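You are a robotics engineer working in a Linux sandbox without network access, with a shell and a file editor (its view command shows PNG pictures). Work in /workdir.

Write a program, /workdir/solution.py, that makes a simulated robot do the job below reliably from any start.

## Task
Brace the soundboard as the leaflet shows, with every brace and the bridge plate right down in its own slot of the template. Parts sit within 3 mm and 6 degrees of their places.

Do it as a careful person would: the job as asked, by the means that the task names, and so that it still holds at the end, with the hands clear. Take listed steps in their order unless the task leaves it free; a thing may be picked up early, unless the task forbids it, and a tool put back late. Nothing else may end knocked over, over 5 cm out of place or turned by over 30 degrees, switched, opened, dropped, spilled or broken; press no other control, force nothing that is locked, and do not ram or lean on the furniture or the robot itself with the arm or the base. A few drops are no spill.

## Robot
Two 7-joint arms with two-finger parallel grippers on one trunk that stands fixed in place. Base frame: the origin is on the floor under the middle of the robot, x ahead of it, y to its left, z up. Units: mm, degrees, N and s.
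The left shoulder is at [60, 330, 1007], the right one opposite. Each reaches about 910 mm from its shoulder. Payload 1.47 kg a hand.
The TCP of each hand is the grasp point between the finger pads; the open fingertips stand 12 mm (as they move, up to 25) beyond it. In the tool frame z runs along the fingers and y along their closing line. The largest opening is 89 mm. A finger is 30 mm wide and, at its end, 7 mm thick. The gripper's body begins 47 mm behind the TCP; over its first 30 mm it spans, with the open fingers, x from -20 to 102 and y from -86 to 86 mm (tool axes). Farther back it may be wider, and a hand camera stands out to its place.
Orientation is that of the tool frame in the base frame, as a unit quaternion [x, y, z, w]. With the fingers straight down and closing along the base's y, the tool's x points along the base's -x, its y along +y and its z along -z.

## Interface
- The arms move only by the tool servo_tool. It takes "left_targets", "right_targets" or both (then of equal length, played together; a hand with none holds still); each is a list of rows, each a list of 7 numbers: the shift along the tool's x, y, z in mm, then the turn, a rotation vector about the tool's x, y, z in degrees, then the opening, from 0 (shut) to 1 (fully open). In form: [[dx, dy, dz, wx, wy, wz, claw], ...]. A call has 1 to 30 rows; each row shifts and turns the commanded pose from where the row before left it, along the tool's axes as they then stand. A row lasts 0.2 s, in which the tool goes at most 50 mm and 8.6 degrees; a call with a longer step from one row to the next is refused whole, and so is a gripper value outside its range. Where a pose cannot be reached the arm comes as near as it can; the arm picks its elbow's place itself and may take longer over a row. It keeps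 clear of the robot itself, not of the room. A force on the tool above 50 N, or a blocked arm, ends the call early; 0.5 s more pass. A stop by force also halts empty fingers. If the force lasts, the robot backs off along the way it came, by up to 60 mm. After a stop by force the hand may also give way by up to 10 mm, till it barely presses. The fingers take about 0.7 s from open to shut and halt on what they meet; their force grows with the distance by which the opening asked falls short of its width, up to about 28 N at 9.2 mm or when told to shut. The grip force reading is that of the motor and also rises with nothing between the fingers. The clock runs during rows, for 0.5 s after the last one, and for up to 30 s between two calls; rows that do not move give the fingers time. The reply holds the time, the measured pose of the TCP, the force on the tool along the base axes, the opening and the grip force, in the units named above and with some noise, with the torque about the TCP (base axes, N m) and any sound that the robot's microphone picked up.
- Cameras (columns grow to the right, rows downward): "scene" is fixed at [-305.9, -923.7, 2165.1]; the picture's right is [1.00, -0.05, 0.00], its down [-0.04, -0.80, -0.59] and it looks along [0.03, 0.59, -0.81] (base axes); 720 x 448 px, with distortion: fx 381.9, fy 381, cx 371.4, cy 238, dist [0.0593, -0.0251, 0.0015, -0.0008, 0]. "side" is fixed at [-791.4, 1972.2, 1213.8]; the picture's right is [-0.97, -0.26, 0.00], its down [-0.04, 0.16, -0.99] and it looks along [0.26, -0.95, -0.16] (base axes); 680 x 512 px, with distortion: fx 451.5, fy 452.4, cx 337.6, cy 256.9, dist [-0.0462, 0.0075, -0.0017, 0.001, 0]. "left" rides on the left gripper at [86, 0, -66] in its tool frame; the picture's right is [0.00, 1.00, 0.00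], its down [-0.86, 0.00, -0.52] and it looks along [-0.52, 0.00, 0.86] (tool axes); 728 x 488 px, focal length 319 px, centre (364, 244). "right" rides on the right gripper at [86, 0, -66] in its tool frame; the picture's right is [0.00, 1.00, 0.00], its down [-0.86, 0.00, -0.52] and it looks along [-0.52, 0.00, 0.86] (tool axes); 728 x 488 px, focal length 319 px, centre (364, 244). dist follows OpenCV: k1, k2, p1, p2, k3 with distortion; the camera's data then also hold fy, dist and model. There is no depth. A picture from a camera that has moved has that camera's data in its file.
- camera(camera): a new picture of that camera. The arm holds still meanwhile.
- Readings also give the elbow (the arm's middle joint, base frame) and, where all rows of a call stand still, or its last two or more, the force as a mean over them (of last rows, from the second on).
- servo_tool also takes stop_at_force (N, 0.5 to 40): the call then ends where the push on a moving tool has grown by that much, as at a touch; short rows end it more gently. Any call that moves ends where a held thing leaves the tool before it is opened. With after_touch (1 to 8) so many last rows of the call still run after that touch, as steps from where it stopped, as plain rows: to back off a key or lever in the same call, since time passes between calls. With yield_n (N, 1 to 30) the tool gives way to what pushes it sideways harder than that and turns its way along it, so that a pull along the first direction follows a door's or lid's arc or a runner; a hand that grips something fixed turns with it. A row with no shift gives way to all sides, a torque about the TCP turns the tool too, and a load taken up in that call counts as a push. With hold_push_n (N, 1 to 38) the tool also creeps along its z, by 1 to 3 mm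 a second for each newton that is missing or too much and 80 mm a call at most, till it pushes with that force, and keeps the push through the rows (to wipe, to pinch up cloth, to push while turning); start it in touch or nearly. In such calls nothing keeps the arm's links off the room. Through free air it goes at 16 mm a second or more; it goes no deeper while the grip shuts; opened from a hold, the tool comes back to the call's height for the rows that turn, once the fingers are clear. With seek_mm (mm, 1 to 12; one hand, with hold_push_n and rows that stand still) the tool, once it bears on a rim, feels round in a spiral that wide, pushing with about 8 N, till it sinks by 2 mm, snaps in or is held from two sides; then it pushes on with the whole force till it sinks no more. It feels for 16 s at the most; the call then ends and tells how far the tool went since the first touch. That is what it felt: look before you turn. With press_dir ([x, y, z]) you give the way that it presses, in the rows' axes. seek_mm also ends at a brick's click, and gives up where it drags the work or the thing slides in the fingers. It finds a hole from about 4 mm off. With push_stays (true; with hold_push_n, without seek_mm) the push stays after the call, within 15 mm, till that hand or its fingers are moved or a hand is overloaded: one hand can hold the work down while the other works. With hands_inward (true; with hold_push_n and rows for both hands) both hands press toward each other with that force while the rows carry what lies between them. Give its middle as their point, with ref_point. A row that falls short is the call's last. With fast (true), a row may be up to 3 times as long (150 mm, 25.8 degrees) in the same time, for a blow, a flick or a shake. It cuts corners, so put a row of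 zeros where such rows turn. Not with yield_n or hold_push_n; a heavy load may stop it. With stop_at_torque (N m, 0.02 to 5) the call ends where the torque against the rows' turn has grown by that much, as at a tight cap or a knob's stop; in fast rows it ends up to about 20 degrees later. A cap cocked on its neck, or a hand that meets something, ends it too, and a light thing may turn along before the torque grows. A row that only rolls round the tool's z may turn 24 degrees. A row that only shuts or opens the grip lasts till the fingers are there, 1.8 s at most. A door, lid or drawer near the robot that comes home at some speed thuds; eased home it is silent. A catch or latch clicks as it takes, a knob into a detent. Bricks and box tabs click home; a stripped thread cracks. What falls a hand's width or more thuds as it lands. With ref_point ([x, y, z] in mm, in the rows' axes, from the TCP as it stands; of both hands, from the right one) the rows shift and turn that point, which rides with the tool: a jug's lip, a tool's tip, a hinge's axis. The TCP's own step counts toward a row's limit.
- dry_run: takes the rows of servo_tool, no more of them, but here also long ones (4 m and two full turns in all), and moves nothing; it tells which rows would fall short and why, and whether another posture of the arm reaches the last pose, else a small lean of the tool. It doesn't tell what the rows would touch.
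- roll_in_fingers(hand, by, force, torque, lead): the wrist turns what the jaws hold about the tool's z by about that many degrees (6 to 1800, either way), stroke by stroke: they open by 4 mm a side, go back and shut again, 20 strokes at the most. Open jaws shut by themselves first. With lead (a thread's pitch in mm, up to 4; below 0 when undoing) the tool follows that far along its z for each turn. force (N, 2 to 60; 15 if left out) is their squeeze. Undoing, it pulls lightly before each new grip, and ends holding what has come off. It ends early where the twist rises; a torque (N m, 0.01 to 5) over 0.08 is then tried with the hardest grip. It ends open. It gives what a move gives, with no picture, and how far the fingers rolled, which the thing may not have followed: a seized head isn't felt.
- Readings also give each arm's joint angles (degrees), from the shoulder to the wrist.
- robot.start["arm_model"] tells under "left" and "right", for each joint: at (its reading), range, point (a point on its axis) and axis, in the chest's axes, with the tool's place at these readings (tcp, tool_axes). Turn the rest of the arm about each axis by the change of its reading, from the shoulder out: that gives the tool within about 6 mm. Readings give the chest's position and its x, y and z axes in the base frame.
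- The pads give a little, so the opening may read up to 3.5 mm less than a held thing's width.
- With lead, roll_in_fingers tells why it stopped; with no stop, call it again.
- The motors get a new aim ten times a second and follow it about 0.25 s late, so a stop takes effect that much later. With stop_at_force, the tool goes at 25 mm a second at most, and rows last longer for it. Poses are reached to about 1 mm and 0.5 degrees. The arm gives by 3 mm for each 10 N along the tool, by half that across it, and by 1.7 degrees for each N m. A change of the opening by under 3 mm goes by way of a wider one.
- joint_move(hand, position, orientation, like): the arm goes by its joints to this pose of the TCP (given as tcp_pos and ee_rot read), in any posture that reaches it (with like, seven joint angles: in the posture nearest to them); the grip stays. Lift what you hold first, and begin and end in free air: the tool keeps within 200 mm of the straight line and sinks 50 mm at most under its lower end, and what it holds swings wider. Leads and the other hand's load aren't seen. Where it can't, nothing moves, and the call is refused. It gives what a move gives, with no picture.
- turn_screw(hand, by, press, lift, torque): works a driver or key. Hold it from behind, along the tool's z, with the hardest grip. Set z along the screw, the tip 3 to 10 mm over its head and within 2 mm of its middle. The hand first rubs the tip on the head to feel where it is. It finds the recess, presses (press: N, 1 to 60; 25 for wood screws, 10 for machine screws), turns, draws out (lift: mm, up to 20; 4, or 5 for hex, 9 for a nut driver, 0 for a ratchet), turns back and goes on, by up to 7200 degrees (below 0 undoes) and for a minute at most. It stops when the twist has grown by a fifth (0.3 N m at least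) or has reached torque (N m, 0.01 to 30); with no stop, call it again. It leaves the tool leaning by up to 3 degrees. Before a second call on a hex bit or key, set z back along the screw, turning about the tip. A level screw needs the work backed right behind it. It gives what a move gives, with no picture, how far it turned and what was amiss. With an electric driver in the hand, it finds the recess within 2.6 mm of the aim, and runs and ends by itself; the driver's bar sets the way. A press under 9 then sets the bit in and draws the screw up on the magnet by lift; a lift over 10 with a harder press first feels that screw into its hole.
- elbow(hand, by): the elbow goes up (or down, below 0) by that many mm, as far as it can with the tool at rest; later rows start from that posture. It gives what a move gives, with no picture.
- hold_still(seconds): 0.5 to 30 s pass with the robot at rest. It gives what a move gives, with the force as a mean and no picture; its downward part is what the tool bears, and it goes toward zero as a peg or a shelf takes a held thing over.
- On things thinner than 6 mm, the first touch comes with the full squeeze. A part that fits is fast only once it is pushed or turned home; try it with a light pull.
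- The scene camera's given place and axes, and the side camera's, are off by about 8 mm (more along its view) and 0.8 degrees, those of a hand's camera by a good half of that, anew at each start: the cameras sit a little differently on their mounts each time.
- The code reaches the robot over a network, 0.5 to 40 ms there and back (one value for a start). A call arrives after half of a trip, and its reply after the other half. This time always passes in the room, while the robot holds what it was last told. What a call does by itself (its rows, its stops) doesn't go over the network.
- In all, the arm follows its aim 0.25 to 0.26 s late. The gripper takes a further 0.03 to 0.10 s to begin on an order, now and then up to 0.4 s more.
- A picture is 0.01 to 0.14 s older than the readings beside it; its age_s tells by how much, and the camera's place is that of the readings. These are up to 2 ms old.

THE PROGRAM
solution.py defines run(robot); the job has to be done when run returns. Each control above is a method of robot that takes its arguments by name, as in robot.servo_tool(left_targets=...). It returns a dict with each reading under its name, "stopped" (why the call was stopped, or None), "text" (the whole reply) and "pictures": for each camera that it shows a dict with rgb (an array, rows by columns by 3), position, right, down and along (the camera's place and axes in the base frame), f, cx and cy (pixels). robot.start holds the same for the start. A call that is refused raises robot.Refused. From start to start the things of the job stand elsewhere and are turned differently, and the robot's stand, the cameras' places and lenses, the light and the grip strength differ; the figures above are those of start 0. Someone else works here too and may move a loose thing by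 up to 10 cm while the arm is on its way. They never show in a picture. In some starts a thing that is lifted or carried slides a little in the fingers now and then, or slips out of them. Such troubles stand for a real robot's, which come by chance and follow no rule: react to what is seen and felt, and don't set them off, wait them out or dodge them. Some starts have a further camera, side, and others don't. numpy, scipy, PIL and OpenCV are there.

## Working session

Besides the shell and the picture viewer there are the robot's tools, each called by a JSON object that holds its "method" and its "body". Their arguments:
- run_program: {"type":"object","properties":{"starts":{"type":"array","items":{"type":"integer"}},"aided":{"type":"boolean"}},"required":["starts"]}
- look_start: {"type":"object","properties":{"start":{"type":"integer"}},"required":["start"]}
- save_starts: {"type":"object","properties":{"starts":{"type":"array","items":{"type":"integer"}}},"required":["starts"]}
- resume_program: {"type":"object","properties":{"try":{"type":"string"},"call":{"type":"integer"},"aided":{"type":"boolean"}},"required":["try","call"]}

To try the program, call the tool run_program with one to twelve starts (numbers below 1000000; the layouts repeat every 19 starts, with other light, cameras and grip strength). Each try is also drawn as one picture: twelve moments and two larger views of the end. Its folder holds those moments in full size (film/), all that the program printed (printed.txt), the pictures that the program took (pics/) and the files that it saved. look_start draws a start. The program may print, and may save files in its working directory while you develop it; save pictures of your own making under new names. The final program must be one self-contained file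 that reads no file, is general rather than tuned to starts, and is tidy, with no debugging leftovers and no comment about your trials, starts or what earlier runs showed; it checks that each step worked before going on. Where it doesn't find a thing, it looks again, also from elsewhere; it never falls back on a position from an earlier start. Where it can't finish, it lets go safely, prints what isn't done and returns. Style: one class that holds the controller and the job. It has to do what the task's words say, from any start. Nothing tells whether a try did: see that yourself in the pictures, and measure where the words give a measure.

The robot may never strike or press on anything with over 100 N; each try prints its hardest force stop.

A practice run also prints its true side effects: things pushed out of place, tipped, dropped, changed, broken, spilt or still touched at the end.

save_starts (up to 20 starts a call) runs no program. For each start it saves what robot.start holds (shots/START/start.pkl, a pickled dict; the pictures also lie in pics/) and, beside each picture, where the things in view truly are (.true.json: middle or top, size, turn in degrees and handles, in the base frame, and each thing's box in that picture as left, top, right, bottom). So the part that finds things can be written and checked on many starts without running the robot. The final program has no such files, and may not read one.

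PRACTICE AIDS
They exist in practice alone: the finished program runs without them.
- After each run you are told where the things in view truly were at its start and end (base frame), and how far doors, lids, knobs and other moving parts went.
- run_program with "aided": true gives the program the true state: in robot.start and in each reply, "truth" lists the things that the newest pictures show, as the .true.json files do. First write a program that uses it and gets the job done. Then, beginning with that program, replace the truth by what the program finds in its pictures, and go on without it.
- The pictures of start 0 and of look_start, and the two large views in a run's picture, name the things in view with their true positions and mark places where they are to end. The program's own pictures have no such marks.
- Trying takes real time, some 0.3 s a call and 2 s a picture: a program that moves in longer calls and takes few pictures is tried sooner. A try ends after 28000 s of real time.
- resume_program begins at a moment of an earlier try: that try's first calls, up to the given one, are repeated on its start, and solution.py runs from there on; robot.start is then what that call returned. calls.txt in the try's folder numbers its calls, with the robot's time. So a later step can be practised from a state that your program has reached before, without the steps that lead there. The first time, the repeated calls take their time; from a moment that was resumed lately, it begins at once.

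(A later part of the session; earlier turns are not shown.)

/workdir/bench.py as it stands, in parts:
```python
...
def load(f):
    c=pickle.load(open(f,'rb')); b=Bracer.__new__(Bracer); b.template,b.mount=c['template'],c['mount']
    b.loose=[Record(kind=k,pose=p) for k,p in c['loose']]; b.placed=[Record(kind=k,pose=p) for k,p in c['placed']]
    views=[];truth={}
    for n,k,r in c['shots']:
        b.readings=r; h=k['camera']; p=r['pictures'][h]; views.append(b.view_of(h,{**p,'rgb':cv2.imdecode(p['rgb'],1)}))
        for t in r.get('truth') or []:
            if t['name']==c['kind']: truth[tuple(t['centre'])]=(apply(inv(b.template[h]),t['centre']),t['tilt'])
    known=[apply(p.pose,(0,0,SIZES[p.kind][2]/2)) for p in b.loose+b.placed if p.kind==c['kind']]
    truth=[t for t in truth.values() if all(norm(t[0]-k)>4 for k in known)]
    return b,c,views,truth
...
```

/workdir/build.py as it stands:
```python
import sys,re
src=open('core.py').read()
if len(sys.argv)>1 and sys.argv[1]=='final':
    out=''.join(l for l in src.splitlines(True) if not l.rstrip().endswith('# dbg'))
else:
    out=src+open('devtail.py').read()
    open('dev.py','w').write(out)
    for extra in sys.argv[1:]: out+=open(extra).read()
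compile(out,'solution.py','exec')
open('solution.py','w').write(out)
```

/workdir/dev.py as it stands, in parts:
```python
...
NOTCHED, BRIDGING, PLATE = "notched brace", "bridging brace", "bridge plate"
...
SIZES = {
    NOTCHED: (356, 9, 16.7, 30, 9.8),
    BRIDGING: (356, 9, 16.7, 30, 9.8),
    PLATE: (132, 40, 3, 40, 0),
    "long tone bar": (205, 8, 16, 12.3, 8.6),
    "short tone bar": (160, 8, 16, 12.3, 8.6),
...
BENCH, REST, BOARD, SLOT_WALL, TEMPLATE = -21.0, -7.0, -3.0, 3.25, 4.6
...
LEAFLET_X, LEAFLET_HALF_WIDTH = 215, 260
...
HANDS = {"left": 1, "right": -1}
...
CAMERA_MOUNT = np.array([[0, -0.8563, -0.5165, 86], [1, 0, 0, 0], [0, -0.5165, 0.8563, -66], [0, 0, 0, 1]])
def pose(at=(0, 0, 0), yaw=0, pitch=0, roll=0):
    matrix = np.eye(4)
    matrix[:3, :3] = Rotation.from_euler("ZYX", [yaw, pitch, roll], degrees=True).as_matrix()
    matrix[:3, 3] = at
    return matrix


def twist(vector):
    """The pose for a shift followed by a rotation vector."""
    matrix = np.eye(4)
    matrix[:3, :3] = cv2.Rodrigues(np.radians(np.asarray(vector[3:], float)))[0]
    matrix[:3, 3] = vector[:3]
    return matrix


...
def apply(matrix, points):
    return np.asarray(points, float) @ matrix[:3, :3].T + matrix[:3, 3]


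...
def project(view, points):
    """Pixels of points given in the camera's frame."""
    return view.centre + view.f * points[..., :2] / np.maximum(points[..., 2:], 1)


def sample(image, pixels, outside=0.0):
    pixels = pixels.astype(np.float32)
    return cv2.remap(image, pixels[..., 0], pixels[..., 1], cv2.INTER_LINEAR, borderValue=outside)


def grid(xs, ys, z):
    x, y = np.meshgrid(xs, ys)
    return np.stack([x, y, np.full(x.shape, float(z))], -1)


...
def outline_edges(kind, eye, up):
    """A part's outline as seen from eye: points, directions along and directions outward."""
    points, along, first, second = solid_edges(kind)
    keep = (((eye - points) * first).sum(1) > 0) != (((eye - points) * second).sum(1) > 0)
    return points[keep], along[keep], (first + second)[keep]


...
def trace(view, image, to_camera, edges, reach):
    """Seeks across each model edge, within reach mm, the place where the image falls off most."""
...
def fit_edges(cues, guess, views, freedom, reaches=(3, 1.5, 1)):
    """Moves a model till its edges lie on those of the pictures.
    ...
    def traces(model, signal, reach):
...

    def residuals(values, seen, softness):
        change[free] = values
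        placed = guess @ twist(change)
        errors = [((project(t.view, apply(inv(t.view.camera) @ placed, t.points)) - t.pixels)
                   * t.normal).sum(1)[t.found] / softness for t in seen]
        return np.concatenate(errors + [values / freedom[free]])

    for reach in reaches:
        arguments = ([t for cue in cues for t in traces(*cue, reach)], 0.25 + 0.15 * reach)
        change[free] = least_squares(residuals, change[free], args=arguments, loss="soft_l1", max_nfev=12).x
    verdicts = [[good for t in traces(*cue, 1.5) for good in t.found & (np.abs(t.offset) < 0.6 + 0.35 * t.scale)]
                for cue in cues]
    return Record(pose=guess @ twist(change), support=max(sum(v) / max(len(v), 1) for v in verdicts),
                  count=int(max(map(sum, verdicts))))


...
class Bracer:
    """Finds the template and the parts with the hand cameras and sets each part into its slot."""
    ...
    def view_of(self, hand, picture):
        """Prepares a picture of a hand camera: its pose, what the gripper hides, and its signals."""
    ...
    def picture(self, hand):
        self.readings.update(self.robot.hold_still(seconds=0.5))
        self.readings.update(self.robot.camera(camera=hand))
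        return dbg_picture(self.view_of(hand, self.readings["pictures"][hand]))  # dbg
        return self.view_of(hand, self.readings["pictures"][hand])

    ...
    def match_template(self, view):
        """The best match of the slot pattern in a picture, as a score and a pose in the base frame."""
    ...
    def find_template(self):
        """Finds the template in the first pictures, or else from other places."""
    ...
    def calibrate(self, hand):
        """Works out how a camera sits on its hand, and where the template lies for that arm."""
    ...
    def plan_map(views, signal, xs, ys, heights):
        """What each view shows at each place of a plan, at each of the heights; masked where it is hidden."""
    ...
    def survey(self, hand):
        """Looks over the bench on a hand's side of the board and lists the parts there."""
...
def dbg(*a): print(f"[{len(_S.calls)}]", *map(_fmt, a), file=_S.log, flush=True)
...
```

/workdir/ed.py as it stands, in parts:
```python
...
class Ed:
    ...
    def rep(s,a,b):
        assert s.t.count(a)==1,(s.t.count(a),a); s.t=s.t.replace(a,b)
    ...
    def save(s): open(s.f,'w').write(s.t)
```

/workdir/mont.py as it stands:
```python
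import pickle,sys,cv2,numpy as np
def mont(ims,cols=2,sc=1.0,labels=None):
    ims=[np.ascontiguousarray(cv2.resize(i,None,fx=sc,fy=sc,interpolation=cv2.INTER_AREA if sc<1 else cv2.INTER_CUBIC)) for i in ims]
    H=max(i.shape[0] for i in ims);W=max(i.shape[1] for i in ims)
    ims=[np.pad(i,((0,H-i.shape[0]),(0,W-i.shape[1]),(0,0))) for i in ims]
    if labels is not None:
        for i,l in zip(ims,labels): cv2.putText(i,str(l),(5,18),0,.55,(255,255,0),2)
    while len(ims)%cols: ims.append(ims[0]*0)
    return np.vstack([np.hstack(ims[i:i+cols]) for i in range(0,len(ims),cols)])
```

```bash
cd /workdir && cat > t8.py <<'E'
import sys,glob,os; from bench import *
import re
np.set_printoptions(precision=2,suppress=True,sign=' ',floatmode='fixed')
seen=set()
for d in sorted(glob.glob('runs/00[6789]_*')+glob.glob('runs/010_*')):
    if d.split('_')[1] in seen: continue
    seen.add(d.split('_')[1])
    start,calls=pickle.load(open(d+'/rec.pkl','rb'))
    log=open(d+('/log.txt' if os.path.exists(d+'/log.txt') else '/printed.txt')).read()
    b=Bracer.__new__(Bracer); b.template={}; b.mount={}
    for h in HANDS:
        m=re.findall(r'calib %s \[([^\]]*)\] rms \S+ \[([^\]]*)\]'%h,log)[-1]
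        x=np.array(m[0].split(),float); p=np.array(m[1].split(),float)
        b.mount[h]=CAMERA_MOUNT@twist(x[:6]); b.template[h]=pose(p[:3],*p[3:])
    R={}; acc={h:{'t':[], 'p':[],'m':[],'b':[]} for h in HANDS}
    for n,k,r in calls[:130]:
        R.update(r)
        if n!='camera': continue
        h=k['camera']; b.readings=R; p=r['pictures'][h]; v=b.view_of(h,{**p,'rgb':cv2.imdecode(p['rgb'],1)})
        r_,g_,b_=cv2.split(v.rgb); v.u=np.log(r_/g_); v.v=np.log(b_/g_); v.l=np.log(g_)
        def col(xs,ys,z,n,sd=9):
            a=[b.plan_map([v],s,xs,ys,[z]).compressed() for s in 'uvl']
            return [np.median(x) for x in a] if len(a[0])>=n and np.std(a[1])<sd else None
        for key,c in (('t',col(np.arange(-110,110,4.),np.arange(-200,220,4.),4,1000)),('b',col(np.arange(-190,-165,2.),np.arange(-200,-50,4.),-3,200)),
                      ('m',col(np.arange(-150,150,4.),np.r_[np.arange(-330,-270,4.),np.arange(290,350,4.)],-21,400))):
            if c: acc[h][key].append(c)
        for t in r.get('truth') or []:
            if t['name']==PLATE:
                c=apply(inv(b.template[h]),t['centre']); c=col(c[0]+np.arange(-10,10.),c[1]+np.arange(-10,10.),c[2],390,0.05)
                if c: acc[h]['p'].append(c)
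    for h in HANDS:
        if acc[h]['p']:
            M={k:np.median(a,0) for k,a in acc[h].items()}
            print(d[9:].ljust(8),h[0],'templ',M['t'],'| plate',M['p']-M['t'],'mat',M['m']-M['t'],'board',M['b']-M['t'],flush=True)
E
timeout 570 python3 t8.py; ls shots | wc -l
```

```text
start0   r templ [ 0.24 -0.25  4.67] | plate [-0.05  0.22 -0.35] mat [-0.45  0.48 -0.03] board [-0.12 -0.03  0.57]
start1   r templ [ 0.22 -0.24  4.62] | plate [ 0.00  0.18 -0.12] mat [-0.44  0.45  0.05] board [-0.12 -0.02  0.61]
start2   r templ [ 0.28 -0.31  4.47] | plate [-0.05  0.23 -0.09] mat [-0.50  0.52  0.12] board [-0.13 -0.00  0.67]
start3   r templ [ 0.22 -0.18  4.62] | plate [-0.02  0.19 -0.12] mat [-0.48  0.48  0.11] board [-0.11 -0.03  0.63]
start4   r templ [ 0.26 -0.29  4.49] | plate [-0.06  0.23  0.03] mat [-0.47  0.50  0.08] board [-0.12 -0.01  0.66]
start12  r templ [ 0.24 -0.24  4.36] | plate [-0.04  0.22 -0.02] mat [-0.51  0.52  0.16] board [-0.12 -0.02  0.67]
start13  r templ [ 0.27 -0.25  4.64] | plate [-0.04  0.23  0.05] mat [-0.46  0.49  0.04] board [-0.13 -0.01  0.66]
start15  l templ [ 0.24 -0.25  4.67] | plate [-0.19  0.24  0.59] mat [-0.46  0.46  0.04] board [-0.12 -0.01  0.64]
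start15  r templ [ 0.21 -0.29  4.56] | plate [-0.11  0.26  0.01] mat [-0.48  0.51  0.08] board [-0.11 -0.02  0.57]
start5   r templ [ 0.22 -0.19  4.48] | plate [-0.02  0.20 -0.12] mat [-0.50  0.50  0.12] board [-0.11 -0.03  0.64]
start8   r templ [ 0.20 -0.22  4.41] | plate [-0.02  0.22 -0.35] mat [-0.53  0.52 -0.02] board [-0.11 -0.04  0.56]
start10  r templ [ 0.19 -0.21  4.67] | plate [-0.05  0.22  0.02] mat [-0.47  0.47  0.07] board [-0.12 -0.02  0.60]
start11  r templ [ 0.25 -0.24  4.62] | plate [-0.06  0.23 -0.01] mat [-0.29  0.37 -0.01] board [-0.12 -0.02  0.63]
start6   r templ [ 0.23 -0.18  4.61] | plate [-0.04  0.21 -0.19] mat [-0.45  0.47  0.04] board [-0.12 -0.03  0.66]
start7   l templ [ 0.21 -0.20  4.71] | plate [-0.03  0.20  0.13] mat [-0.50  0.49  0.01] board [-0.14 -0.01  0.70]
start7   r templ [ 0.23 -0.22  4.70] | plate [-0.05  0.21  0.14] mat [-0.41  0.43  0.13] board [-0.13 -0.02  0.61]
start9   r templ [ 0.25 -0.25  4.61] | plate [-0.05  0.22  0.06] mat [-0.48  0.50  0.13] board [-0.12 -0.01  0.68]
start14  r templ [ 0.36 -0.31  4.66] | plate [-0.02  0.20 -0.04] mat [-0.48  0.50 -0.02] board [-0.11 -0.03  0.55]
start16  r templ [ 0.21 -0.22  4.54] | plate [-0.04  0.22  0.08] mat [-0.48  0.49  0.10] board [-0.12 -0.01  0.67]
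start17  l templ [ 0.28 -0.30  4.44] | plate [-0.14  0.23  0.43] mat [-0.49  0.50  0.04] board [-0.15  0.00  0.78]
start17  r templ [ 0.27 -0.28  4.61] | plate [-0.06  0.22  0.10] mat [-0.48  0.50  0.14] board [-0.13 -0.01  0.62]
19
```

{"method": "save_starts", "body": {"starts": [1000,1001,1002,1003,1004,1005,1006,1007,1008,1009,1010,1011,1012,1013,1014,1015,1016,1017,1018,1019]}}

```text
shots/1000: start.pkl, pics/000_scene.true.json, pics/000_right.true.json, pics/000_left.true.json, pics/000_side.true.json
shots/1001: start.pkl, pics/000_scene.true.json, pics/000_right.true.json, pics/000_left.true.json, pics/000_side.true.json
shots/1002: start.pkl, pics/000_scene.true.json, pics/000_right.true.json, pics/000_left.true.json, pics/000_side.true.json
shots/1003: start.pkl, pics/000_scene.true.json, pics/000_right.true.json, pics/000_left.true.json, pics/000_side.true.json
shots/1004: start.pkl, pics/000_scene.true.json, pics/000_right.true.json, pics/000_left.true.json, pics/000_side.true.json
shots/1005: start.pkl, pics/000_scene.true.json, pics/000_right.true.json, pics/000_left.true.json, pics/000_side.true.json
shots/1006: start.pkl, pics/000_scene.true.json, pics/000_right.true.json, pics/000_left.true.json, pics/000_side.true.json
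shots/1007: start.pkl, pics/000_scene.true.json, pics/000_right.true.json, pics/000_left.true.json, pics/000_side.true.json
shots/1008: start.pkl, pics/000_scene.true.json, pics/000_right.true.json, pics/000_left.true.json, pics/000_side.true.json
shots/1009: start.pkl, pics/000_scene.true.json, pics/000_right.true.json, pics/000_left.true.json, pics/000_side.true.json
shots/1010: start.pkl, pics/000_scene.true.json, pics/000_right.true.json, pics/000_left.true.json, pics/000_side.true.json
shots/1011: start.pkl, pics/000_scene.true.json, pics/000_right.true.json, pics/000_left.true.json, pics/000_side.true.json
shots/1012: start.pkl, pics/000_scene.true.json, pics/000_right.true.json, pics/000_left.true.json, pics/000_side.true.json
shots/1013: start.pkl, pics/000_scene.true.json, pics/000_right.true.json, pics/000_left.true.json, pics/000_side.true.json
shots/1014: start.pkl, pics/000_scene.true.json, pics/000_right.true.json, pics/000_left.true.json, pics/000_side.true.json
shots/1015: start.pkl, pics/000_scene.true.json, pics/000_right.true.json, pics/000_left.true.json, pics/000_side.true.json
shots/1016: start.pkl, pics/000_scene.true.json, pics/000_right.true.json, pics/000_left.true.json, pics/000_side.true.json
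shots/1017: start.pkl, pics/000_scene.true.json, pics/000_right.true.json, pics/000_left.true.json, pics/000_side.true.json
shots/1018: start.pkl, pics/000_scene.true.json, pics/000_right.true.json, pics/000_left.true.json, pics/000_side.true.json
shots/1019: start.pkl, pics/000_scene.true.json, pics/000_right.true.json, pics/000_left.true.json, pics/000_side.true.json
```

```bash
cd /workdir && ls shots | wc -l && cat > t9.py <<'E'
import sys,glob,os; from bench import *
np.set_printoptions(precision=2,suppress=True,sign=' ',floatmode='fixed')
class R:
    class Refused(Exception): pass
ds=sorted(glob.glob('shots/*'),key=lambda d:int(d[6:]))
ds=[d for d in ds if int(d[6:])>=int(sys.argv[3])]
for d in ds[int(sys.argv[1])::int(sys.argv[2])]:
    r=R(); r.start=pickle.load(open(d+'/start.pkl','rb')); b=Bracer(r); out=[]
    views=[b.view_of(h,r.start['pictures'][h]) for h in HANDS]; T=None
    for v in views:
        s,g=b.match_template(v); fit=fit_edges([(slot_edges,"pale")],g,[v],(15,15,15,1,1,3),(8,4,2,1.5))
        ok=fit.support>0.6 and fit.count>200
        out.append(f'{v.hand[0]} {s:.2f} {fit.support:.2f} {fit.count}')
        if ok: T=fit.pose; break
    if T is None: print(d,'NOT FOUND',out,flush=True); continue
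    b.template={h:T for h in HANDS}
    for h in HANDS:
        v=b.view_of(h,r.start['pictures'][h]); r_,g_,b_=cv2.split(v.rgb); v.u=np.log(r_/g_); v.v=np.log(b_/g_); v.l=np.log(g_)
        a=[b.plan_map([v],s,np.arange(-110,110,4.),np.arange(-200,220,4.),[4]).compressed() for s in 'uvl']
        raw=r.start['pictures'][h]['rgb'].astype(np.float32)
        out.append(f"{h[0]} {np.array([np.median(x) if len(x)>200 else np.nan for x in a])} sat {(raw.max(2)>=254).mean():.2f} w {np.percentile(raw.max(2),97):.0f}")
    print(d[6:],' | '.join(out),flush=True)
E
(timeout 560 python3 t9.py 0 2 1000 > b0.txt 2>&1 & timeout 560 python3 t9.py 1 2 1000 > b1.txt 2>&1; wait); sort b0.txt b1.txt
```

```text
39
1000 l 0.54 1.00 586 | l [ 0.21 -0.22  4.78] sat 0.01 w 249 | r [ 0.24 -0.25  4.75] sat 0.02 w 252
1001 l 0.53 1.00 570 | l [ 0.29 -0.27  4.58] sat 0.00 w 238 | r [ 0.26 -0.25  4.46] sat 0.00 w 203
1002 l 0.54 0.99 554 | l [ 0.21 -0.22  4.62] sat 0.00 w 232 | r [ 0.23 -0.27  4.71] sat 0.02 w 252
1003 l 0.58 0.99 368 | l [ 0.27 -0.28  4.61] sat 0.00 w 229 | r [ 0.25 -0.26  4.59] sat 0.00 w 227
1004 l 0.57 1.00 604 | l [ 0.22 -0.19  4.48] sat 0.00 w 212 | r [ 0.23 -0.22  4.54] sat 0.00 w 220
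1005 l 0.58 0.99 604 | l [ 0.23 -0.19  4.47] sat 0.00 w 203 | r [ 0.21 -0.17  4.70] sat 0.00 w 224
1006 l 0.56 1.00 696 | l [ 0.20 -0.23  4.52] sat 0.00 w 212 | r [ 0.18 -0.21  4.59] sat 0.00 w 222
1007 l 0.49 0.99 550 | l [ 0.38 -0.34  4.54] sat 0.03 w 253 | r [ 0.30 -0.27  4.48] sat 0.00 w 214
1008 l 0.51 0.99 538 | l [ 0.19 -0.22  4.68] sat 0.00 w 225 | r [ 0.18 -0.24  4.70] sat 0.00 w 233
1009 l 0.59 1.00 567 | l [ 0.19 -0.21  4.99] sat 0.06 w 255 | r [ 0.23 -0.25  4.87] sat 0.01 w 251
1010 l 0.56 1.00 525 | l [ 0.27 -0.31  4.65] sat 0.00 w 216 | r [ 0.26 -0.29  4.80] sat 0.00 w 249
1011 l 0.57 0.99 548 | l [ 0.32 -0.25  4.52] sat 0.01 w 228 | r [ 0.27 -0.23  4.55] sat 0.00 w 221
1012 l 0.56 1.00 569 | l [ 0.24 -0.23  4.73] sat 0.04 w 255 | r [ 0.25 -0.25  4.63] sat 0.00 w 219
1013 l 0.55 1.00 559 | l [ 0.21 -0.18  4.73] sat 0.00 w 239 | r [ 0.21 -0.20  4.54] sat 0.00 w 208
1014 l 0.62 0.99 530 | l [ 0.21 -0.20  4.52] sat 0.00 w 199 | r [ 0.24 -0.19  4.74] sat 0.03 w 252
1015 l 0.57 1.00 750 | l [ 0.18 -0.20  4.47] sat 0.00 w 198 | r [ 0.24 -0.23  4.51] sat 0.00 w 213
1016 l 0.44 0.99 476 | l [ 0.27 -0.26  4.37] sat 0.00 w 196 | r [ 0.22 -0.22  4.49] sat 0.00 w 203
1017 l 0.45 0.97 477 | l [ 0.29 -0.29  4.53] sat 0.00 w 222 | r [ 0.26 -0.26  4.63] sat 0.01 w 234
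1018 l 0.51 0.99 405 | l [ 0.27 -0.25  4.58] sat 0.00 w 232 | r [ 0.24 -0.24  4.65] sat 0.00 w 233
1019 l 0.60 0.99 580 | l [ 0.19 -0.19  4.71] sat 0.00 w 228 | r [ 0.17 -0.19  4.89] sat 0.01 w 227
```

```bash
cd /workdir && cat ed.py; grep -n "gripped" runs/010_start17/log.txt | sed -n 8,16p | cut -c1-170; sed -n '/^\[257\] plan/,/^\[247\]/p' runs/010_start12/log.txt | head -0; grep -n "^\[24[5-7]\]" runs/010_start12/log.txt | cut -c1-220; grep -h "^\[9[0-7]\]" runs/010_start12/log.txt | cut -c1-200
```

```text
import re,sys
class Ed:
    def __init__(s,f='core.py'): s.f=f; s.t=open(f).read()
    def rep(s,a,b):
        assert s.t.count(a)==1,(s.t.count(a),a); s.t=s.t.replace(a,b)
    def span(s,name):
        m=re.search(r'^( *)(@[^\n]*\n *)?def '+name+r'\(',s.t,re.M); assert m,name
        ind=len(m.group(1)); rest=s.t[m.end():]
        e=re.search(r'\n\n+(?= {0,%d}\S)'%ind,rest); return m.start(),(m.end()+e.start()+1 if e else len(s.t))
    def fn(s,name,new):
        a,b=s.span(name); s.t=s.t[:a]+new.strip('\n')+'\n'+s.t[b:]
    def after(s,name,new):
        a,b=s.span(name); top=not s.t[a:].startswith(' '); s.t=s.t[:b]+('\n\n' if top else '\n')+new.strip('\n')+'\n'+s.t[b:]
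    def drop(s,name):
        a,b=s.span(name); s.t=s.t[:a]+s.t[b:].lstrip('\n')
    def save(s): open(s.f,'w').write(s.t)
290:[234] gripped 7.70 27.70 [0.3, -0.7, 0.1] rel [-2.29 -0.21  0.78  0.12  0.15  0.02]
363:[257] gripped 16.20 28.00 [0.1, 0.7, 0.9] rel [-1.    0.95 -1.09 -0.29  0.1   0.32]
369:[264] gripped 8.00 28.20 [-0.5, -0.7, 1.3] rel [-1.26 -0.39 -0.18 -0.25 -0.11  0.18]
406:[296] gripped 8.00 27.80 [-0.5, -0.2, -0.7] rel [ 1.07  0.9   1.02 -0.35 -0.31 -0.01]
496:[336] gripped 13.10 27.70 [-0.5, 0.9, 0.4] rel [-1.51 -0.98 -1.2  -0.23 -0.05 -0.1 ]
570:[361] gripped 19.20 27.60 [1.2, -0.1, 0.3] rel [ 0.64  0.06  1.25 -0.32  0.05 -0.11]
646:[382] gripped 19.30 28.20 [-0.7, 0.0, -0.8] rel [-1.03  0.11  0.47 -0.02  0.07  0.06]
744:[430] gripped 18.80 27.50 [-0.7, -0.4, 0.2] rel [ 0.04 -0.21  0.09  0.14 -0.08  0.11]
820:[451] gripped 16.40 27.40 [-0.5, 0.3, 0.3] rel [ 0.34  0.41 -0.77 -0.1   0.06  0.05]
439:[245] move right [-119.88  117.41  100.58   25.08    0.12 -135.45] err [ 0.12  0.21 -5.55 -0.24 -0.06 -0.07] F [-0.4, -1.0, 0.9] w 25.70 q7 -33.70 t 532.10 stopped in row 9 (right hand): the force on the tool changed
440:[246] gripped 0.00 22.70 [-0.2, -0.9, -0.5] rel [-0.79 -0.16 -5.33 -0.24 -0.06 -0.07]
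441:[247] GRASP FAILED [-0.74 -0.13 -5.49 -0.24 -0.06 -0.07] 25.90 width: 25.9
[92] fresh 92 [-0.24  0.   -0.05 -0.    0.08 -0.  ] 0.97 151
[93] move left [ -47.4    81.77   54.17  -45.06   -0.02 -179.96] err [-0.05 -0.33  0.13  0.04  0.14  0.17] F [0.2, -0.3, 0.2] w 26.90 q7 -8.30 t 175.70 
[94] move left [ -48.58   81.58   29.97  -45.06   -0.02 -179.96] err [-0.75  0.64  0.33  0.04  0.14  0.17] F [-0.3, -0.5, 1.0] w 26.90 q7 -8.10 t 177.80 
[95] gripped 17.10 27.80 [0.7, 0.4, -0.4] rel [-0.68  0.71  0.03  0.04  0.14  0.17]
[96] move left [-48.    81.67  57.57 -45.06   0.09 180.  ] err [ 0.28  0.17  0.35 -0.   -0.11  0.17] F [-0.2, -0.8, -0.3] w 17.10 q7 -8.20 t 180.00 
[97] move left [ -76.55  108.33   71.66  -86.45   -0.05 -162.86] err [-23.3  -25.89  60.38 -24.33 -35.78 -59.29] F [-0.4, -0.1, -1.1] w 0.20 q7 -33.00 t 183.00 stopped in row 13 (left hand): the held 
[97] LOST [-76.1   74.65  48.63]
```

```bash
cd /workdir && cp core.py core_v3.py && cat > e7.py <<'E'
from ed import Ed
e=Ed()
e.rep('''LEAFLET_X, LEAFLET_HALF_WIDTH = 215, 260
''','''LEAFLET_X, LEAFLET_HALF_WIDTH = 215, 260
# Colours are balanced so that the template has this brown; the plate's purple then exceeds this level.
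TEMPLATE_BROWN, PLATE_PURPLE = np.array([1.27, 1, 0.79]), 0.08
''')
e.rep('''        self.mount = {hand: CAMERA_MOUNT.copy() for hand in HANDS}
''','''        self.mount = {hand: CAMERA_MOUNT.copy() for hand in HANDS}
        self.gains = {hand: np.ones(3, np.float32) for hand in HANDS}
''')
e.rep('''        rgb = cv2.GaussianBlur(picture["rgb"].astype(np.float32), (0, 0), 0.6) + 1
''','''        rgb = (cv2.GaussianBlur(picture["rgb"].astype(np.float32), (0, 0), 0.6) + 1) * self.gains[hand]
''')
e.rep('''        purple = cv2.GaussianBlur((red + blue - 2 * green) / rgb.mean(2), (0, 0), 0.8)
        mat = (ratio < 0.78) & (blue > 0.3 * white)
        bench, tint = (np.median(ratio[mat]), np.median(purple[mat])) if mat.sum() > 3000 else (0.6, 0.05)
''','''        mat = (ratio < 0.78) & (blue > 0.3 * white)
        bench = np.median(ratio[mat]) if mat.sum() > 3000 else 0.6
''')
e.rep('''                      wood=ratio / bench - 1, purple=purple - tint, tone=cv2.GaussianBlur(blue / green, (0, 0), 0.8))
''','''                      wood=ratio / bench - 1, tone=cv2.GaussianBlur(blue / green, (0, 0), 0.8),
                      purple=cv2.GaussianBlur(np.log(red * blue / green ** 2), (0, 0), 0.8))
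''')
e.rep('''        """Works out how a camera sits on its hand, and where the template lies for that arm."""
''','''        """Works out how a camera sits on its hand, its colour balance, and where the template lies for that arm."""
''')
e.rep('''            raise RuntimeError(f"the {hand} camera could not be calibrated")
''','''            raise RuntimeError(f"the {hand} camera could not be calibrated")
        self.gains[hand] = np.float32(TEMPLATE_BROWN / np.median([self.template_colour(shot[0]) for shot in shots], 0))
        dbg("gains", hand, self.gains[hand])  # dbg

    @staticmethod
    def template_colour(view):
        """The template's colour in a picture, relative to its green."""
        places = grid(np.arange(-110, 110, 4), np.arange(-200, 220, 4), TEMPLATE)
        pixels = project(view, apply(inv(view.camera), places))
        colours = sample(view.rgb, pixels)[sample(view.clear, pixels) > 0.99]
        return np.median(colours / colours[:, 1:2], 0)
''')
e.rep('''(REST + 3,)).mean(0) > 0.04)''','''(REST + 3,)).mean(0) > PLATE_PURPLE)''')
e.rep('''            own = view.purple > 0.04 if kind == PLATE else (view.pale > 0.52) & (view.tone > ground + 0.045)
''','''            own = view.purple > PLATE_PURPLE if kind == PLATE else (view.pale > 0.52) & (view.tone > ground + 0.045)
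''')
e.save()
E
python3 e7.py && python3 build.py && cat > sv.py <<'E'
"""Replays template search, calibration and survey of recorded runs with the present code, against the truth."""
import sys,glob,pickle,io,contextlib,os,cv2,numpy as np,json
import dev; from dev import *
dev.dbg_image=lambda *a:None
class Fake:
    class Refused(Exception): pass
    def __init__(s,d): s.start,s.calls=pickle.load(open(d+'/rec.pkl','rb')); s.i=0; s.truth={}
def run_dir(d,cast=(1,1,1)):
    f=Fake(d); b=Bracer(f); R=dict(f.start); pics=[]
    for n,k,r in f.calls:
        R.update(r)
        if n=='camera': pics.append((k['camera'],dict(R)))
        if len(pics)==20: break
    it=iter(pics); truth={}
    def look(hand,*a,**k):
        h,R=next(it); assert h==hand; b.readings=R; p=R['pictures'][h]
        for t in R.get('truth') or []:
            if t['name'] in SIZES: truth[tuple(t['centre'])]=t
        im=np.uint8(np.clip(cv2.imdecode(p['rgb'],1)*np.array(cast),0,255))
        v=b.view_of(h,{**p,'rgb':im}); v.n=0; return v
    b.look=look; log=io.StringIO()
    with contextlib.redirect_stdout(log):
        b.find_template()
        for h in ('right','left'): b.calibrate(h); b.survey(h)
    return b,truth,log.getvalue()
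if __name__=='__main__':
    seen={}
    for d in sorted(glob.glob('runs/00[6789]_*')+glob.glob('runs/01*')):
        if os.path.exists(d+'/rec.pkl'): seen[d.split('_')[1]]=d
    G={}
    for d in list(seen.values())[int(sys.argv[1])::int(sys.argv[2])]:
        b,truth,log=run_dir(d); G[d.split('_')[1]]=b.gains; errs=[]; pl=''
        for p in b.loose:
            h='left' if p.pose[1,3]>0 else 'right'
            c=apply(b.template[h]@p.pose,(0,0,SIZES[p.kind][2]/2))
            e=min([norm((c-t['centre'])[:2]) for t in truth.values() if t['name']==p.kind] or [99]); errs.append(e)
            if p.kind==PLATE: pl=f'{e:.1f}'
        print(d[5:],len(b.loose),'maxerr %.1f'%max(errs),'plate',pl,[' '.join(l.split()[2:3]+l.split()[-2:]) for l in log.splitlines() if '] plate' in l],b.gains['right'],b.gains['left'],flush=True)
    pickle.dump(G,open(f'gains{sys.argv[1]}.pkl','wb'))
E
(timeout 570 python3 sv.py 0 2 > b0.txt 2>&1 & timeout 570 python3 sv.py 1 2 > b1.txt 2>&1; wait); cat b0.txt b1.txt
```

```text
006_start0 12 maxerr 0.9 plate 0.5 ['3479 0.73 225'] [1.   1.   1.02] [0.96 1.   1.06]
008_start2 12 maxerr 1.1 plate 0.4 ['3514 0.74 274'] [0.96 1.   1.07] [1.01 1.   1.04]
007_start4 12 maxerr 1.0 plate 0.3 ['3511 0.67 212'] [0.98 1.   1.06] [0.97 1.   1.06]
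010_start13 12 maxerr 1.0 plate 0.5 ['3532 0.68 243'] [0.96 1.   1.02] [0.99 1.   1.06]
008_start5 12 maxerr 1.0 plate 0.5 ['3429 0.61 188'] [1.02 1.   0.96] [1.05 1.   0.94]
009_start10 12 maxerr 1.3 plate 0.9 ['3455 0.76 289'] [1.04 1.   0.98] [1.08 1.   0.96]
009_start6 12 maxerr 0.8 plate 0.5 ['3349 0.56 182'] [1.01 1.   0.95] [1.   1.   0.99]
010_start9 12 maxerr 0.9 plate 0.1 ['3469 0.73 246'] [0.99 1.   1.02] [1.01 1.   1.  ]
010_start16 12 maxerr 0.9 plate 0.9 ['3461 0.60 229'] [1.03 1.   0.99] [0.97 1.   1.04]
010_start1 12 maxerr 1.0 plate 1.0 ['3408 0.65 240'] [1.01 1.   1.  ] [1.03 1.   0.98]
007_start3 12 maxerr 1.2 plate 0.4 ['3446 0.58 195'] [1.02 1.   0.95] [1.06 1.   0.92]
010_start12 12 maxerr 0.7 plate 0.7 ['3503 0.58 212'] [1. 1. 1.] [0.95 1.   1.01]
008_start15 12 maxerr 1.1 plate 0.6 ['3492 0.62 198'] [1.03 1.   1.05] [1.   1.   1.01]
008_start8 12 maxerr 0.7 plate 0.2 ['3524 0.81 309'] [1.04 1.   0.98] [1.01 1.   0.99]
010_start11 12 maxerr 1.7 plate 0.7 ['3475 0.72 252'] [0.99 1.   1.  ] [1.02 1.   1.02]
009_start7 12 maxerr 1.1 plate 0.2 ['3359 0.62 191'] [1.01 1.   0.99] [1.02 1.   0.97]
010_start14 12 maxerr 1.7 plate 1.1 ['3458 0.55 204'] [0.88 1.   1.08] [1.03 1.   0.96]
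010_start17 12 maxerr 1.3 plate 0.5 ['3529 0.76 271'] [0.97 1.   1.05] [0.96 1.   1.08]
```

```bash
cd /workdir && for d in runs/00[89]_* runs/010_*; do echo -n "${d:5} "; grep "] plate" $d/log.txt | head -1 | awk '{printf "%s %s | ", $(NF-1), $NF}'; sed -n '/===== bridge plate/,/===== long/p' $d/log.txt | grep "fresh\|seated? bridge" | awk '{printf "%s:%s/%s ", substr($2,1,5), $(NF-1), $NF}'; grep "seated? bridge" $d/log.txt | tail -1 | awk '{printf " last %s/%s", $(NF-1), $NF}'; echo; done
```

```text
008_start12 
008_start13 
008_start15 
008_start2 
008_start5 
008_start8 
009_start1 0.77 284 | fresh:0.93/96 seate:0.95/196  last 0.76/315
009_start10 0.59 224 | fresh:0.93/96 fresh:0.97/100 seate:0.97/199  last 0.78/321
009_start11 0.66 232 | fresh:0.99/102 fresh:0.96/99 fresh:0.83/86 seate:0.80/165  last 0.42/86
009_start6 0.46 147 | fresh:0.81/83 seate:0.83/172  last 0.90/185
009_start7 0.58 179 | fresh:0.88/91 fresh:0.83/86 seate:0.93/191  last 0.84/346
009_start9 0.66 220 | 
010_start1 0.70 259 | fresh:0.99/102 seate:0.89/184  last 0.74/306
010_start11 0.71 249 | fresh:0.94/97 fresh:0.89/92 fresh:0.97/100 seate:0.90/186  last 0.70/283
010_start12 0.58 214 | fresh:0.80/82 seate:0.88/182  last 0.75/308
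010_start13 0.74 261 | fresh:0.92/95 fresh:0.91/94 seate:0.86/177  last 0.95/196
010_start14 0.66 243 | fresh:0.88/91 
010_start16 0.54 205 | fresh:0.80/82 seate:0.96/197  last 0.81/332
010_start17 0.86 308 | fresh:0.99/102 seate:0.91/187  last 0.67/274
010_start9 0.74 247 | fresh:0.95/98 seate:0.93/192  last 0.72/297grep: runs/008_start12/log.txt: No such file or directory
sed: can't read runs/008_start12/log.txt: No such file or directory
grep: runs/008_start12/log.txt: No such file or directory
grep: runs/008_start13/log.txt: No such file or directory
sed: can't read runs/008_start13/log.txt: No such file or directory
grep: runs/008_start13/log.txt: No such file or directory
grep: runs/008_start15/log.txt: No such file or directory
sed: can't read runs/008_start15/log.txt: No such file or directory
grep: runs/008_start15/log.txt: No such file or directory
grep: runs/008_start2/log.txt: No such file or directory
sed: can't read runs/008_start2/log.txt: No such file or directory
grep: runs/008_start2/log.txt: No such file or directory
grep: runs/008_start5/log.txt: No such file or directory
sed: can't read runs/008_start5/log.txt: No such file or directory
grep: runs/008_start5/log.txt: No such file or directory
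grep: runs/008_start8/log.txt: No such file or directory
sed: can't read runs/008_start8/log.txt: No such file or directory
grep: runs/008_start8/log.txt: No such file or directory
```

```bash
cd /workdir && cat > t10.py <<'E'
from sv import *
from mont import mont
ims=[]
for d in sys.argv[1:]:
    b,truth,log=run_dir(d)
    p=[p for p in b.loose if p.kind==PLATE][0]
    for v in p.views:
        tc=inv(v.camera)@p.pose; ed=outline_edges(PLATE,inv(tc)[:3,3],p.pose[2,:3])
        t=trace(v,v.purple,tc,ed,1.5)
        if t is None: continue
        print(d[5:],len(t.found),'found %.2f'%t.found.mean(),'scale %.2f'%t.scale.mean(),'offset mean %.2f sd %.2f'%(t.offset[t.found].mean(),t.offset[t.found].std()))
        c=project(v,apply(tc,[(0,0,0)]))[0].astype(int); S=3
        M=np.array([[S,0,240-S*c[0]+1],[0,S,150-S*c[1]+1]],float)
        im=cv2.warpAffine(np.uint8(np.dstack([np.clip(100+v.purple*600,0,255)]*3)),M,(480,300),flags=cv2.INTER_NEAREST)
        for q,f,o,s in zip(t.pixels,t.found,t.offset,t.scale):
            x=M[:,:2]@q+M[:,2]; cv2.circle(im,(int(x[0]),int(x[1])),1,(0,255,0) if f and abs(o)<0.6+0.35*s else (255,0,0),-1)
        ims.append(im)
cv2.imwrite('v/a.png',mont(ims,4,1.,list(range(len(ims))))[...,::-1])
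E
python3 t10.py runs/010_start14 runs/009_start6
```

```text
010_start14 60 found 0.83 scale 1.30 offset mean 0.31 sd 0.77
010_start14 103 found 0.83 scale 1.01 offset mean 0.26 sd 0.72
010_start14 103 found 0.91 scale 1.20 offset mean 0.38 sd 1.01
010_start14 103 found 0.90 scale 0.88 offset mean 0.25 sd 0.96
009_start6 14 found 1.00 scale 1.32 offset mean -0.01 sd 0.26
009_start6 103 found 0.90 scale 1.03 offset mean 0.20 sd 0.90
009_start6 103 found 0.88 scale 1.11 offset mean 0.14 sd 1.01
009_start6 103 found 0.80 scale 0.85 offset mean 0.31 sd 0.72
```

View /workdir/v/a.png

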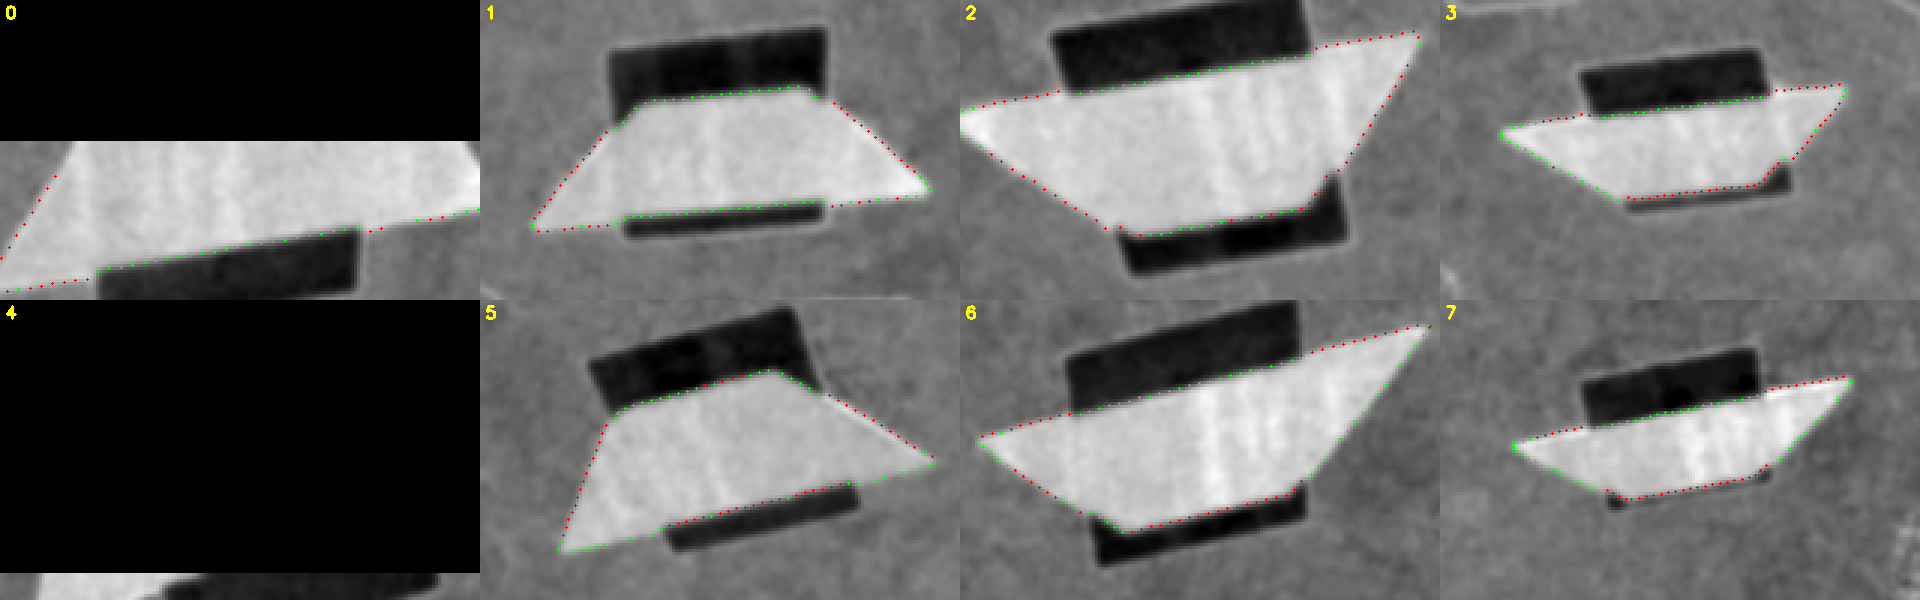

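```bash
cd /workdir && cat > e8.py <<'E'
from ed import Ed
e=Ed()
e.rep('''    for reach in reaches:
        arguments''','''    def verdict(model, signal):
        bleed = 0.7 * (signal == "purple")
        return [good for t in traces(model, signal, 1.5 + bleed)
                for good in t.found & (np.abs(t.offset) < 0.6 + bleed + 0.35 * t.scale)]

    for reach in reaches:
        arguments''')
e.rep('''    verdicts = [[good for t in traces(*cue, 1.5) for good in t.found & (np.abs(t.offset) < 0.6 + 0.35 * t.scale)]
                for cue in cues]
''','''    verdicts = [verdict(*cue) for cue in cues]
''')
e.save()
e=Ed('bench.py')
e.rep('''b.template,b.mount=c['template'],c['mount']
''','''b.template,b.mount=c['template'],c['mount']
    b.gains={**pickle.load(open('gains0.pkl','rb')),**pickle.load(open('gains1.pkl','rb'))}[c['run'].split('_')[1]]
''')
e.save()
E
python3 e8.py && python3 build.py && (timeout 570 python3 bench.py 0 2 > b0.txt 2>&1 & timeout 570 python3 bench.py 1 2 > b1.txt 2>&1; wait); sort b0.txt b1.txt | sed 's/truth \[\(.\{0,28\}\)[^|]*/\1 /' | cut -c1-170
```

```text
008_start13_128 bridge p ([34, -451, -6], 0)] | good  | bad - 4s
008_start15_114 bridging ([27, 26, 8], 0)] | good sup | bad sup 0.81 n/L 2.06 err 54.2 roll -0 14s
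008_start15_154 bridging ([27, 26, 8], 0)] | good sup | bad sup 0.86 n/L 2.03 err 38.0 roll -4 14s
008_start2_400 notched  ([-26, 26, 13], 0)] | good s | bad sup 0.99 n/L 2.65 err 52.5 roll 0 14s
008_start2_412 bridging ([27, 26, 12], 1)] | good su | bad sup 0.85 n/L 1.95 err 3.7 roll 180 15s
008_start2_472 bridging ([26, 26, 10], 0)] | good su | bad sup 0.78 n/L 2.04 err 45.9 roll -1 14s
008_start5_129 bridge p ([37, -437, -20], 0)] | good | bad - 5s
008_start5_148 bridge p ([37, -437, -20], 0)] | good | bad - 5s
008_start5_167 bridge p ([37, -437, -20], 0)] | good | bad - 6s
009_start10_118 bridging ([-22, -177, 13], 0)] | good | bad sup 0.90 n/L 2.24 err 31.5 roll -2 15s
009_start10_174 bridge p ([-31, -217, 8], 4)] | good  | bad - 4s
009_start10_305 finger b ([-96, -35, 9], 90)] | good  | bad sup 0.89 n/L 1.30 err 186.3 roll 160 9s
009_start10_384 wide bra ([-37, 16, 23], 8)] | good s | bad sup 0.72 n/L 2.00 err 47.5 roll -177 13s
009_start10_495 stub bra ([65, -130, 9], 90)] | good  | bad sup 0.76 n/L 1.00 err 211.8 roll -5 9s
009_start11_086 notched  ([-20, 225, 8], 90)] | good  | bad sup 0.77 n/L 1.94 err 45.8 roll -90 18s
009_start11_174 bridge p ([-29, -322, -20], 0)] | goo | bad - 6s
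009_start11_207 bridge p ([-28, -309, -20], 0)] | goo | bad - 6s
009_start11_302 short to ([-59, 401, -17], 90)] | goo | bad sup 0.69 n/L 1.94 err 32.2 roll -92 13s
009_start11_426 finger b ([-106, -129, 9], 90)] | goo | bad sup 0.68 n/L 2.01 err 3.1 roll -90 8s
009_start11_475 finger b ([-106, -129, 9], 90)] | goo | bad sup 0.70 n/L 1.24 err 3.7 roll -90 10s
009_start11_559 bridge p ([0, 63, 0], 0)] | good - |  
009_start11_571 wide bra ([-28, 70, 22], 90)] | good  | bad sup 0.76 n/L 2.08 err 41.4 roll 91 16s
009_start11_608 bridge p ([0, 63, 1], 0)] | good - |  
009_start1_171 short to ([29, 470, -12], 0)] | good  | bad sup 0.69 n/L 1.93 err 38.0 roll -179 21s
009_start1_226 finger b ([-42, -162, 6], 68)] | good | bad sup 0.74 n/L 1.22 err 141.6 roll 104 12s
009_start1_261 finger b ([-42, -162, 6], 68)] | good | bad sup 0.76 n/L 1.26 err 141.6 roll 105 12s
009_start6_086 notched  ([-19, 205, 13], 0)] | good  | bad sup 0.76 n/L 1.99 err 59.4 roll 1 23s
009_start6_142 bridging ([8, -287, -18], 90)] | good | bad sup 0.70 n/L 1.81 err 8.9 roll -10 32s
009_start6_237 long ton ([-3, 199, 9], 90)] | good s | bad sup 0.77 n/L 2.13 err 32.4 roll 90 18s
009_start6_288 short to ([14, 519, -13], 0)] | good  | bad sup 0.69 n/L 1.93 err 31.1 roll 1 17s
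009_start6_373 finger b ([-2, -129, 5], 93)] | good  | bad sup 0.68 n/L 2.01 err 82.8 roll -71 12s
009_start6_473 wide bra ([-69, 316, -13], 0)] | good | bad sup 0.68 n/L 1.90 err 48.9 roll -179 19s
009_start7_143 bridge p ([-15, -132, 5], 0)] | good  | bad - 6s
009_start7_229 short to ([-42, 408, -17], 90)] | goo | bad sup 0.73 n/L 2.04 err 26.4 roll -92 17s
009_start7_318 finger b ([-97, -295, -18], 90)] | go | bad sup 0.67 n/L 1.99 err 132.2 roll 74 14s
009_start7_397 finger b ([-109, -72, 10], 99)] | goo | bad sup 0.81 n/L 1.00 err 184.0 roll -96 9s
009_start7_438 finger b ([-109, -72, 11], 99)] | goo | bad sup 0.92 n/L 1.32 err 184.3 roll -159 10s
009_start7_542 stub bra ([101, 5, 13], 0)] | good su | bad sup 0.61 n/L 1.18 err 9.8 roll -125 8s
010_start11_086 notched  ([-22, 213, 13], 0)] | good  | bad sup 0.74 n/L 1.96 err 59.2 roll 1 19s
010_start11_149 bridge p ([-26, -324, -11], 25)] | go | bad - 7s
010_start11_171 bridge p ([-30, -315, -20], 0)] | goo | bad - 7s
010_start11_265 finger b ([-112, -305, -17], 90)] | g | bad sup 0.67 n/L 1.99 err 144.9 roll 72 11s
010_start13_129 bridge p ([19, -211, 9], 8)] | good s | bad - 6s
010_start14_128 bridge p ([-17, -86, 6], 15)] | good  | bad - 5s
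010_start14_167 bridge p ([-17, -86, 6], 15)] | good  | bad - 5s
```

```bash
cd /workdir && sort b0.txt b1.txt | sed 's/truth.*| good/good/; s/| bad.*//' | cut -c1-90 | awk '{print}' | paste - - | column -t -s$'\t' | cut -c1-170
```

```text
bash: column: command not found
```

```bash
cd /workdir && sort b0.txt b1.txt | sed 's/truth.*| good//; s/| bad.*//; s/start//; s/sup //; s/n\/L //' | paste - - | cut -c1-170
```

```text
008_13_128 bridge p  0.98 3.05 err 1.1 roll 3 	008_15_114 bridging  0.97 2.63 err 0.7 roll -0 
008_15_154 bridging  0.99 2.49 err 0.7 roll -2 	008_2_400 notched   0.96 2.62 err 0.6 roll 0 
008_2_412 bridging  0.92 2.51 err 0.8 roll -0 	008_2_472 bridging  0.99 2.48 err 0.8 roll -0 
008_5_129 bridge p  0.92 2.84 err 0.3 roll -0 	008_5_148 bridge p  0.98 3.07 err 0.7 roll -1 
008_5_167 bridge p  0.99 3.08 err 0.8 roll -1 	009_10_118 bridging  0.99 2.59 err 1.2 roll -1 
009_10_174 bridge p  0.99 3.09 err 0.5 roll 5 	009_10_305 finger b  1.00 2.96 err 0.4 roll 89 
009_10_384 wide bra  0.98 2.72 err 0.2 roll 3 	009_10_495 stub bra  1.00 3.20 err 0.5 roll 91 
009_11_086 notched   0.96 2.42 err 0.5 roll 90 	009_11_174 bridge p  0.95 2.96 err 0.9 roll 0 
009_11_207 bridge p  0.84 2.64 err 0.8 roll 1 	009_11_302 short to  0.97 2.73 err 0.4 roll -92 
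009_11_426 finger b  0.99 2.93 err 0.7 roll 90 	009_11_475 finger b  0.97 1.72 err 2.0 roll 89 
009_11_559 bridge p  - 	009_11_571 wide bra  0.99 2.71 err 0.6 roll -90 
009_11_608 bridge p  - 	009_1_171 short to  0.98 2.74 err 0.9 roll 1 
009_1_226 finger b  0.99 2.95 err 0.9 roll -70 	009_1_261 finger b  0.95 2.81 err 0.6 roll -69 
009_6_086 notched   0.96 2.62 err 0.6 roll 1 	009_6_142 bridging  0.90 2.26 err 1.1 roll -94 
009_6_237 long ton  0.98 2.72 err 1.1 roll -90 	009_6_288 short to  0.97 2.71 err 0.6 roll 0 
009_6_373 finger b  0.99 2.95 err 0.3 roll 94 	009_6_473 wide bra  0.92 2.56 err 0.7 roll 1 
009_7_143 bridge p  1.00 3.12 err 0.7 roll -1 	009_7_229 short to  0.98 2.74 err 0.6 roll 93 
009_7_318 finger b  0.97 2.89 err 0.9 roll -92 	009_7_397 finger b  0.84 2.49 err 0.7 roll -99 
009_7_438 finger b  0.97 2.88 err 0.6 roll -99 	009_7_542 stub bra  0.94 3.08 err 0.8 roll 0 
010_11_086 notched   0.97 2.63 err 0.8 roll 1 	010_11_149 bridge p  0.97 3.03 err 0.1 roll -25 
010_11_171 bridge p  0.99 3.10 err 1.2 roll -0 	010_11_265 finger b  0.99 2.84 err 0.9 roll 92 
010_13_129 bridge p  0.99 3.09 err 0.5 roll -8 	010_14_128 bridge p  0.95 2.95 err 1.7 roll 18 
010_14_167 bridge p  0.94 2.83 err 1.9 roll 17 	
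```

```bash
cd /workdir && python3 build.py stress.py
```

```text
(no output)
```

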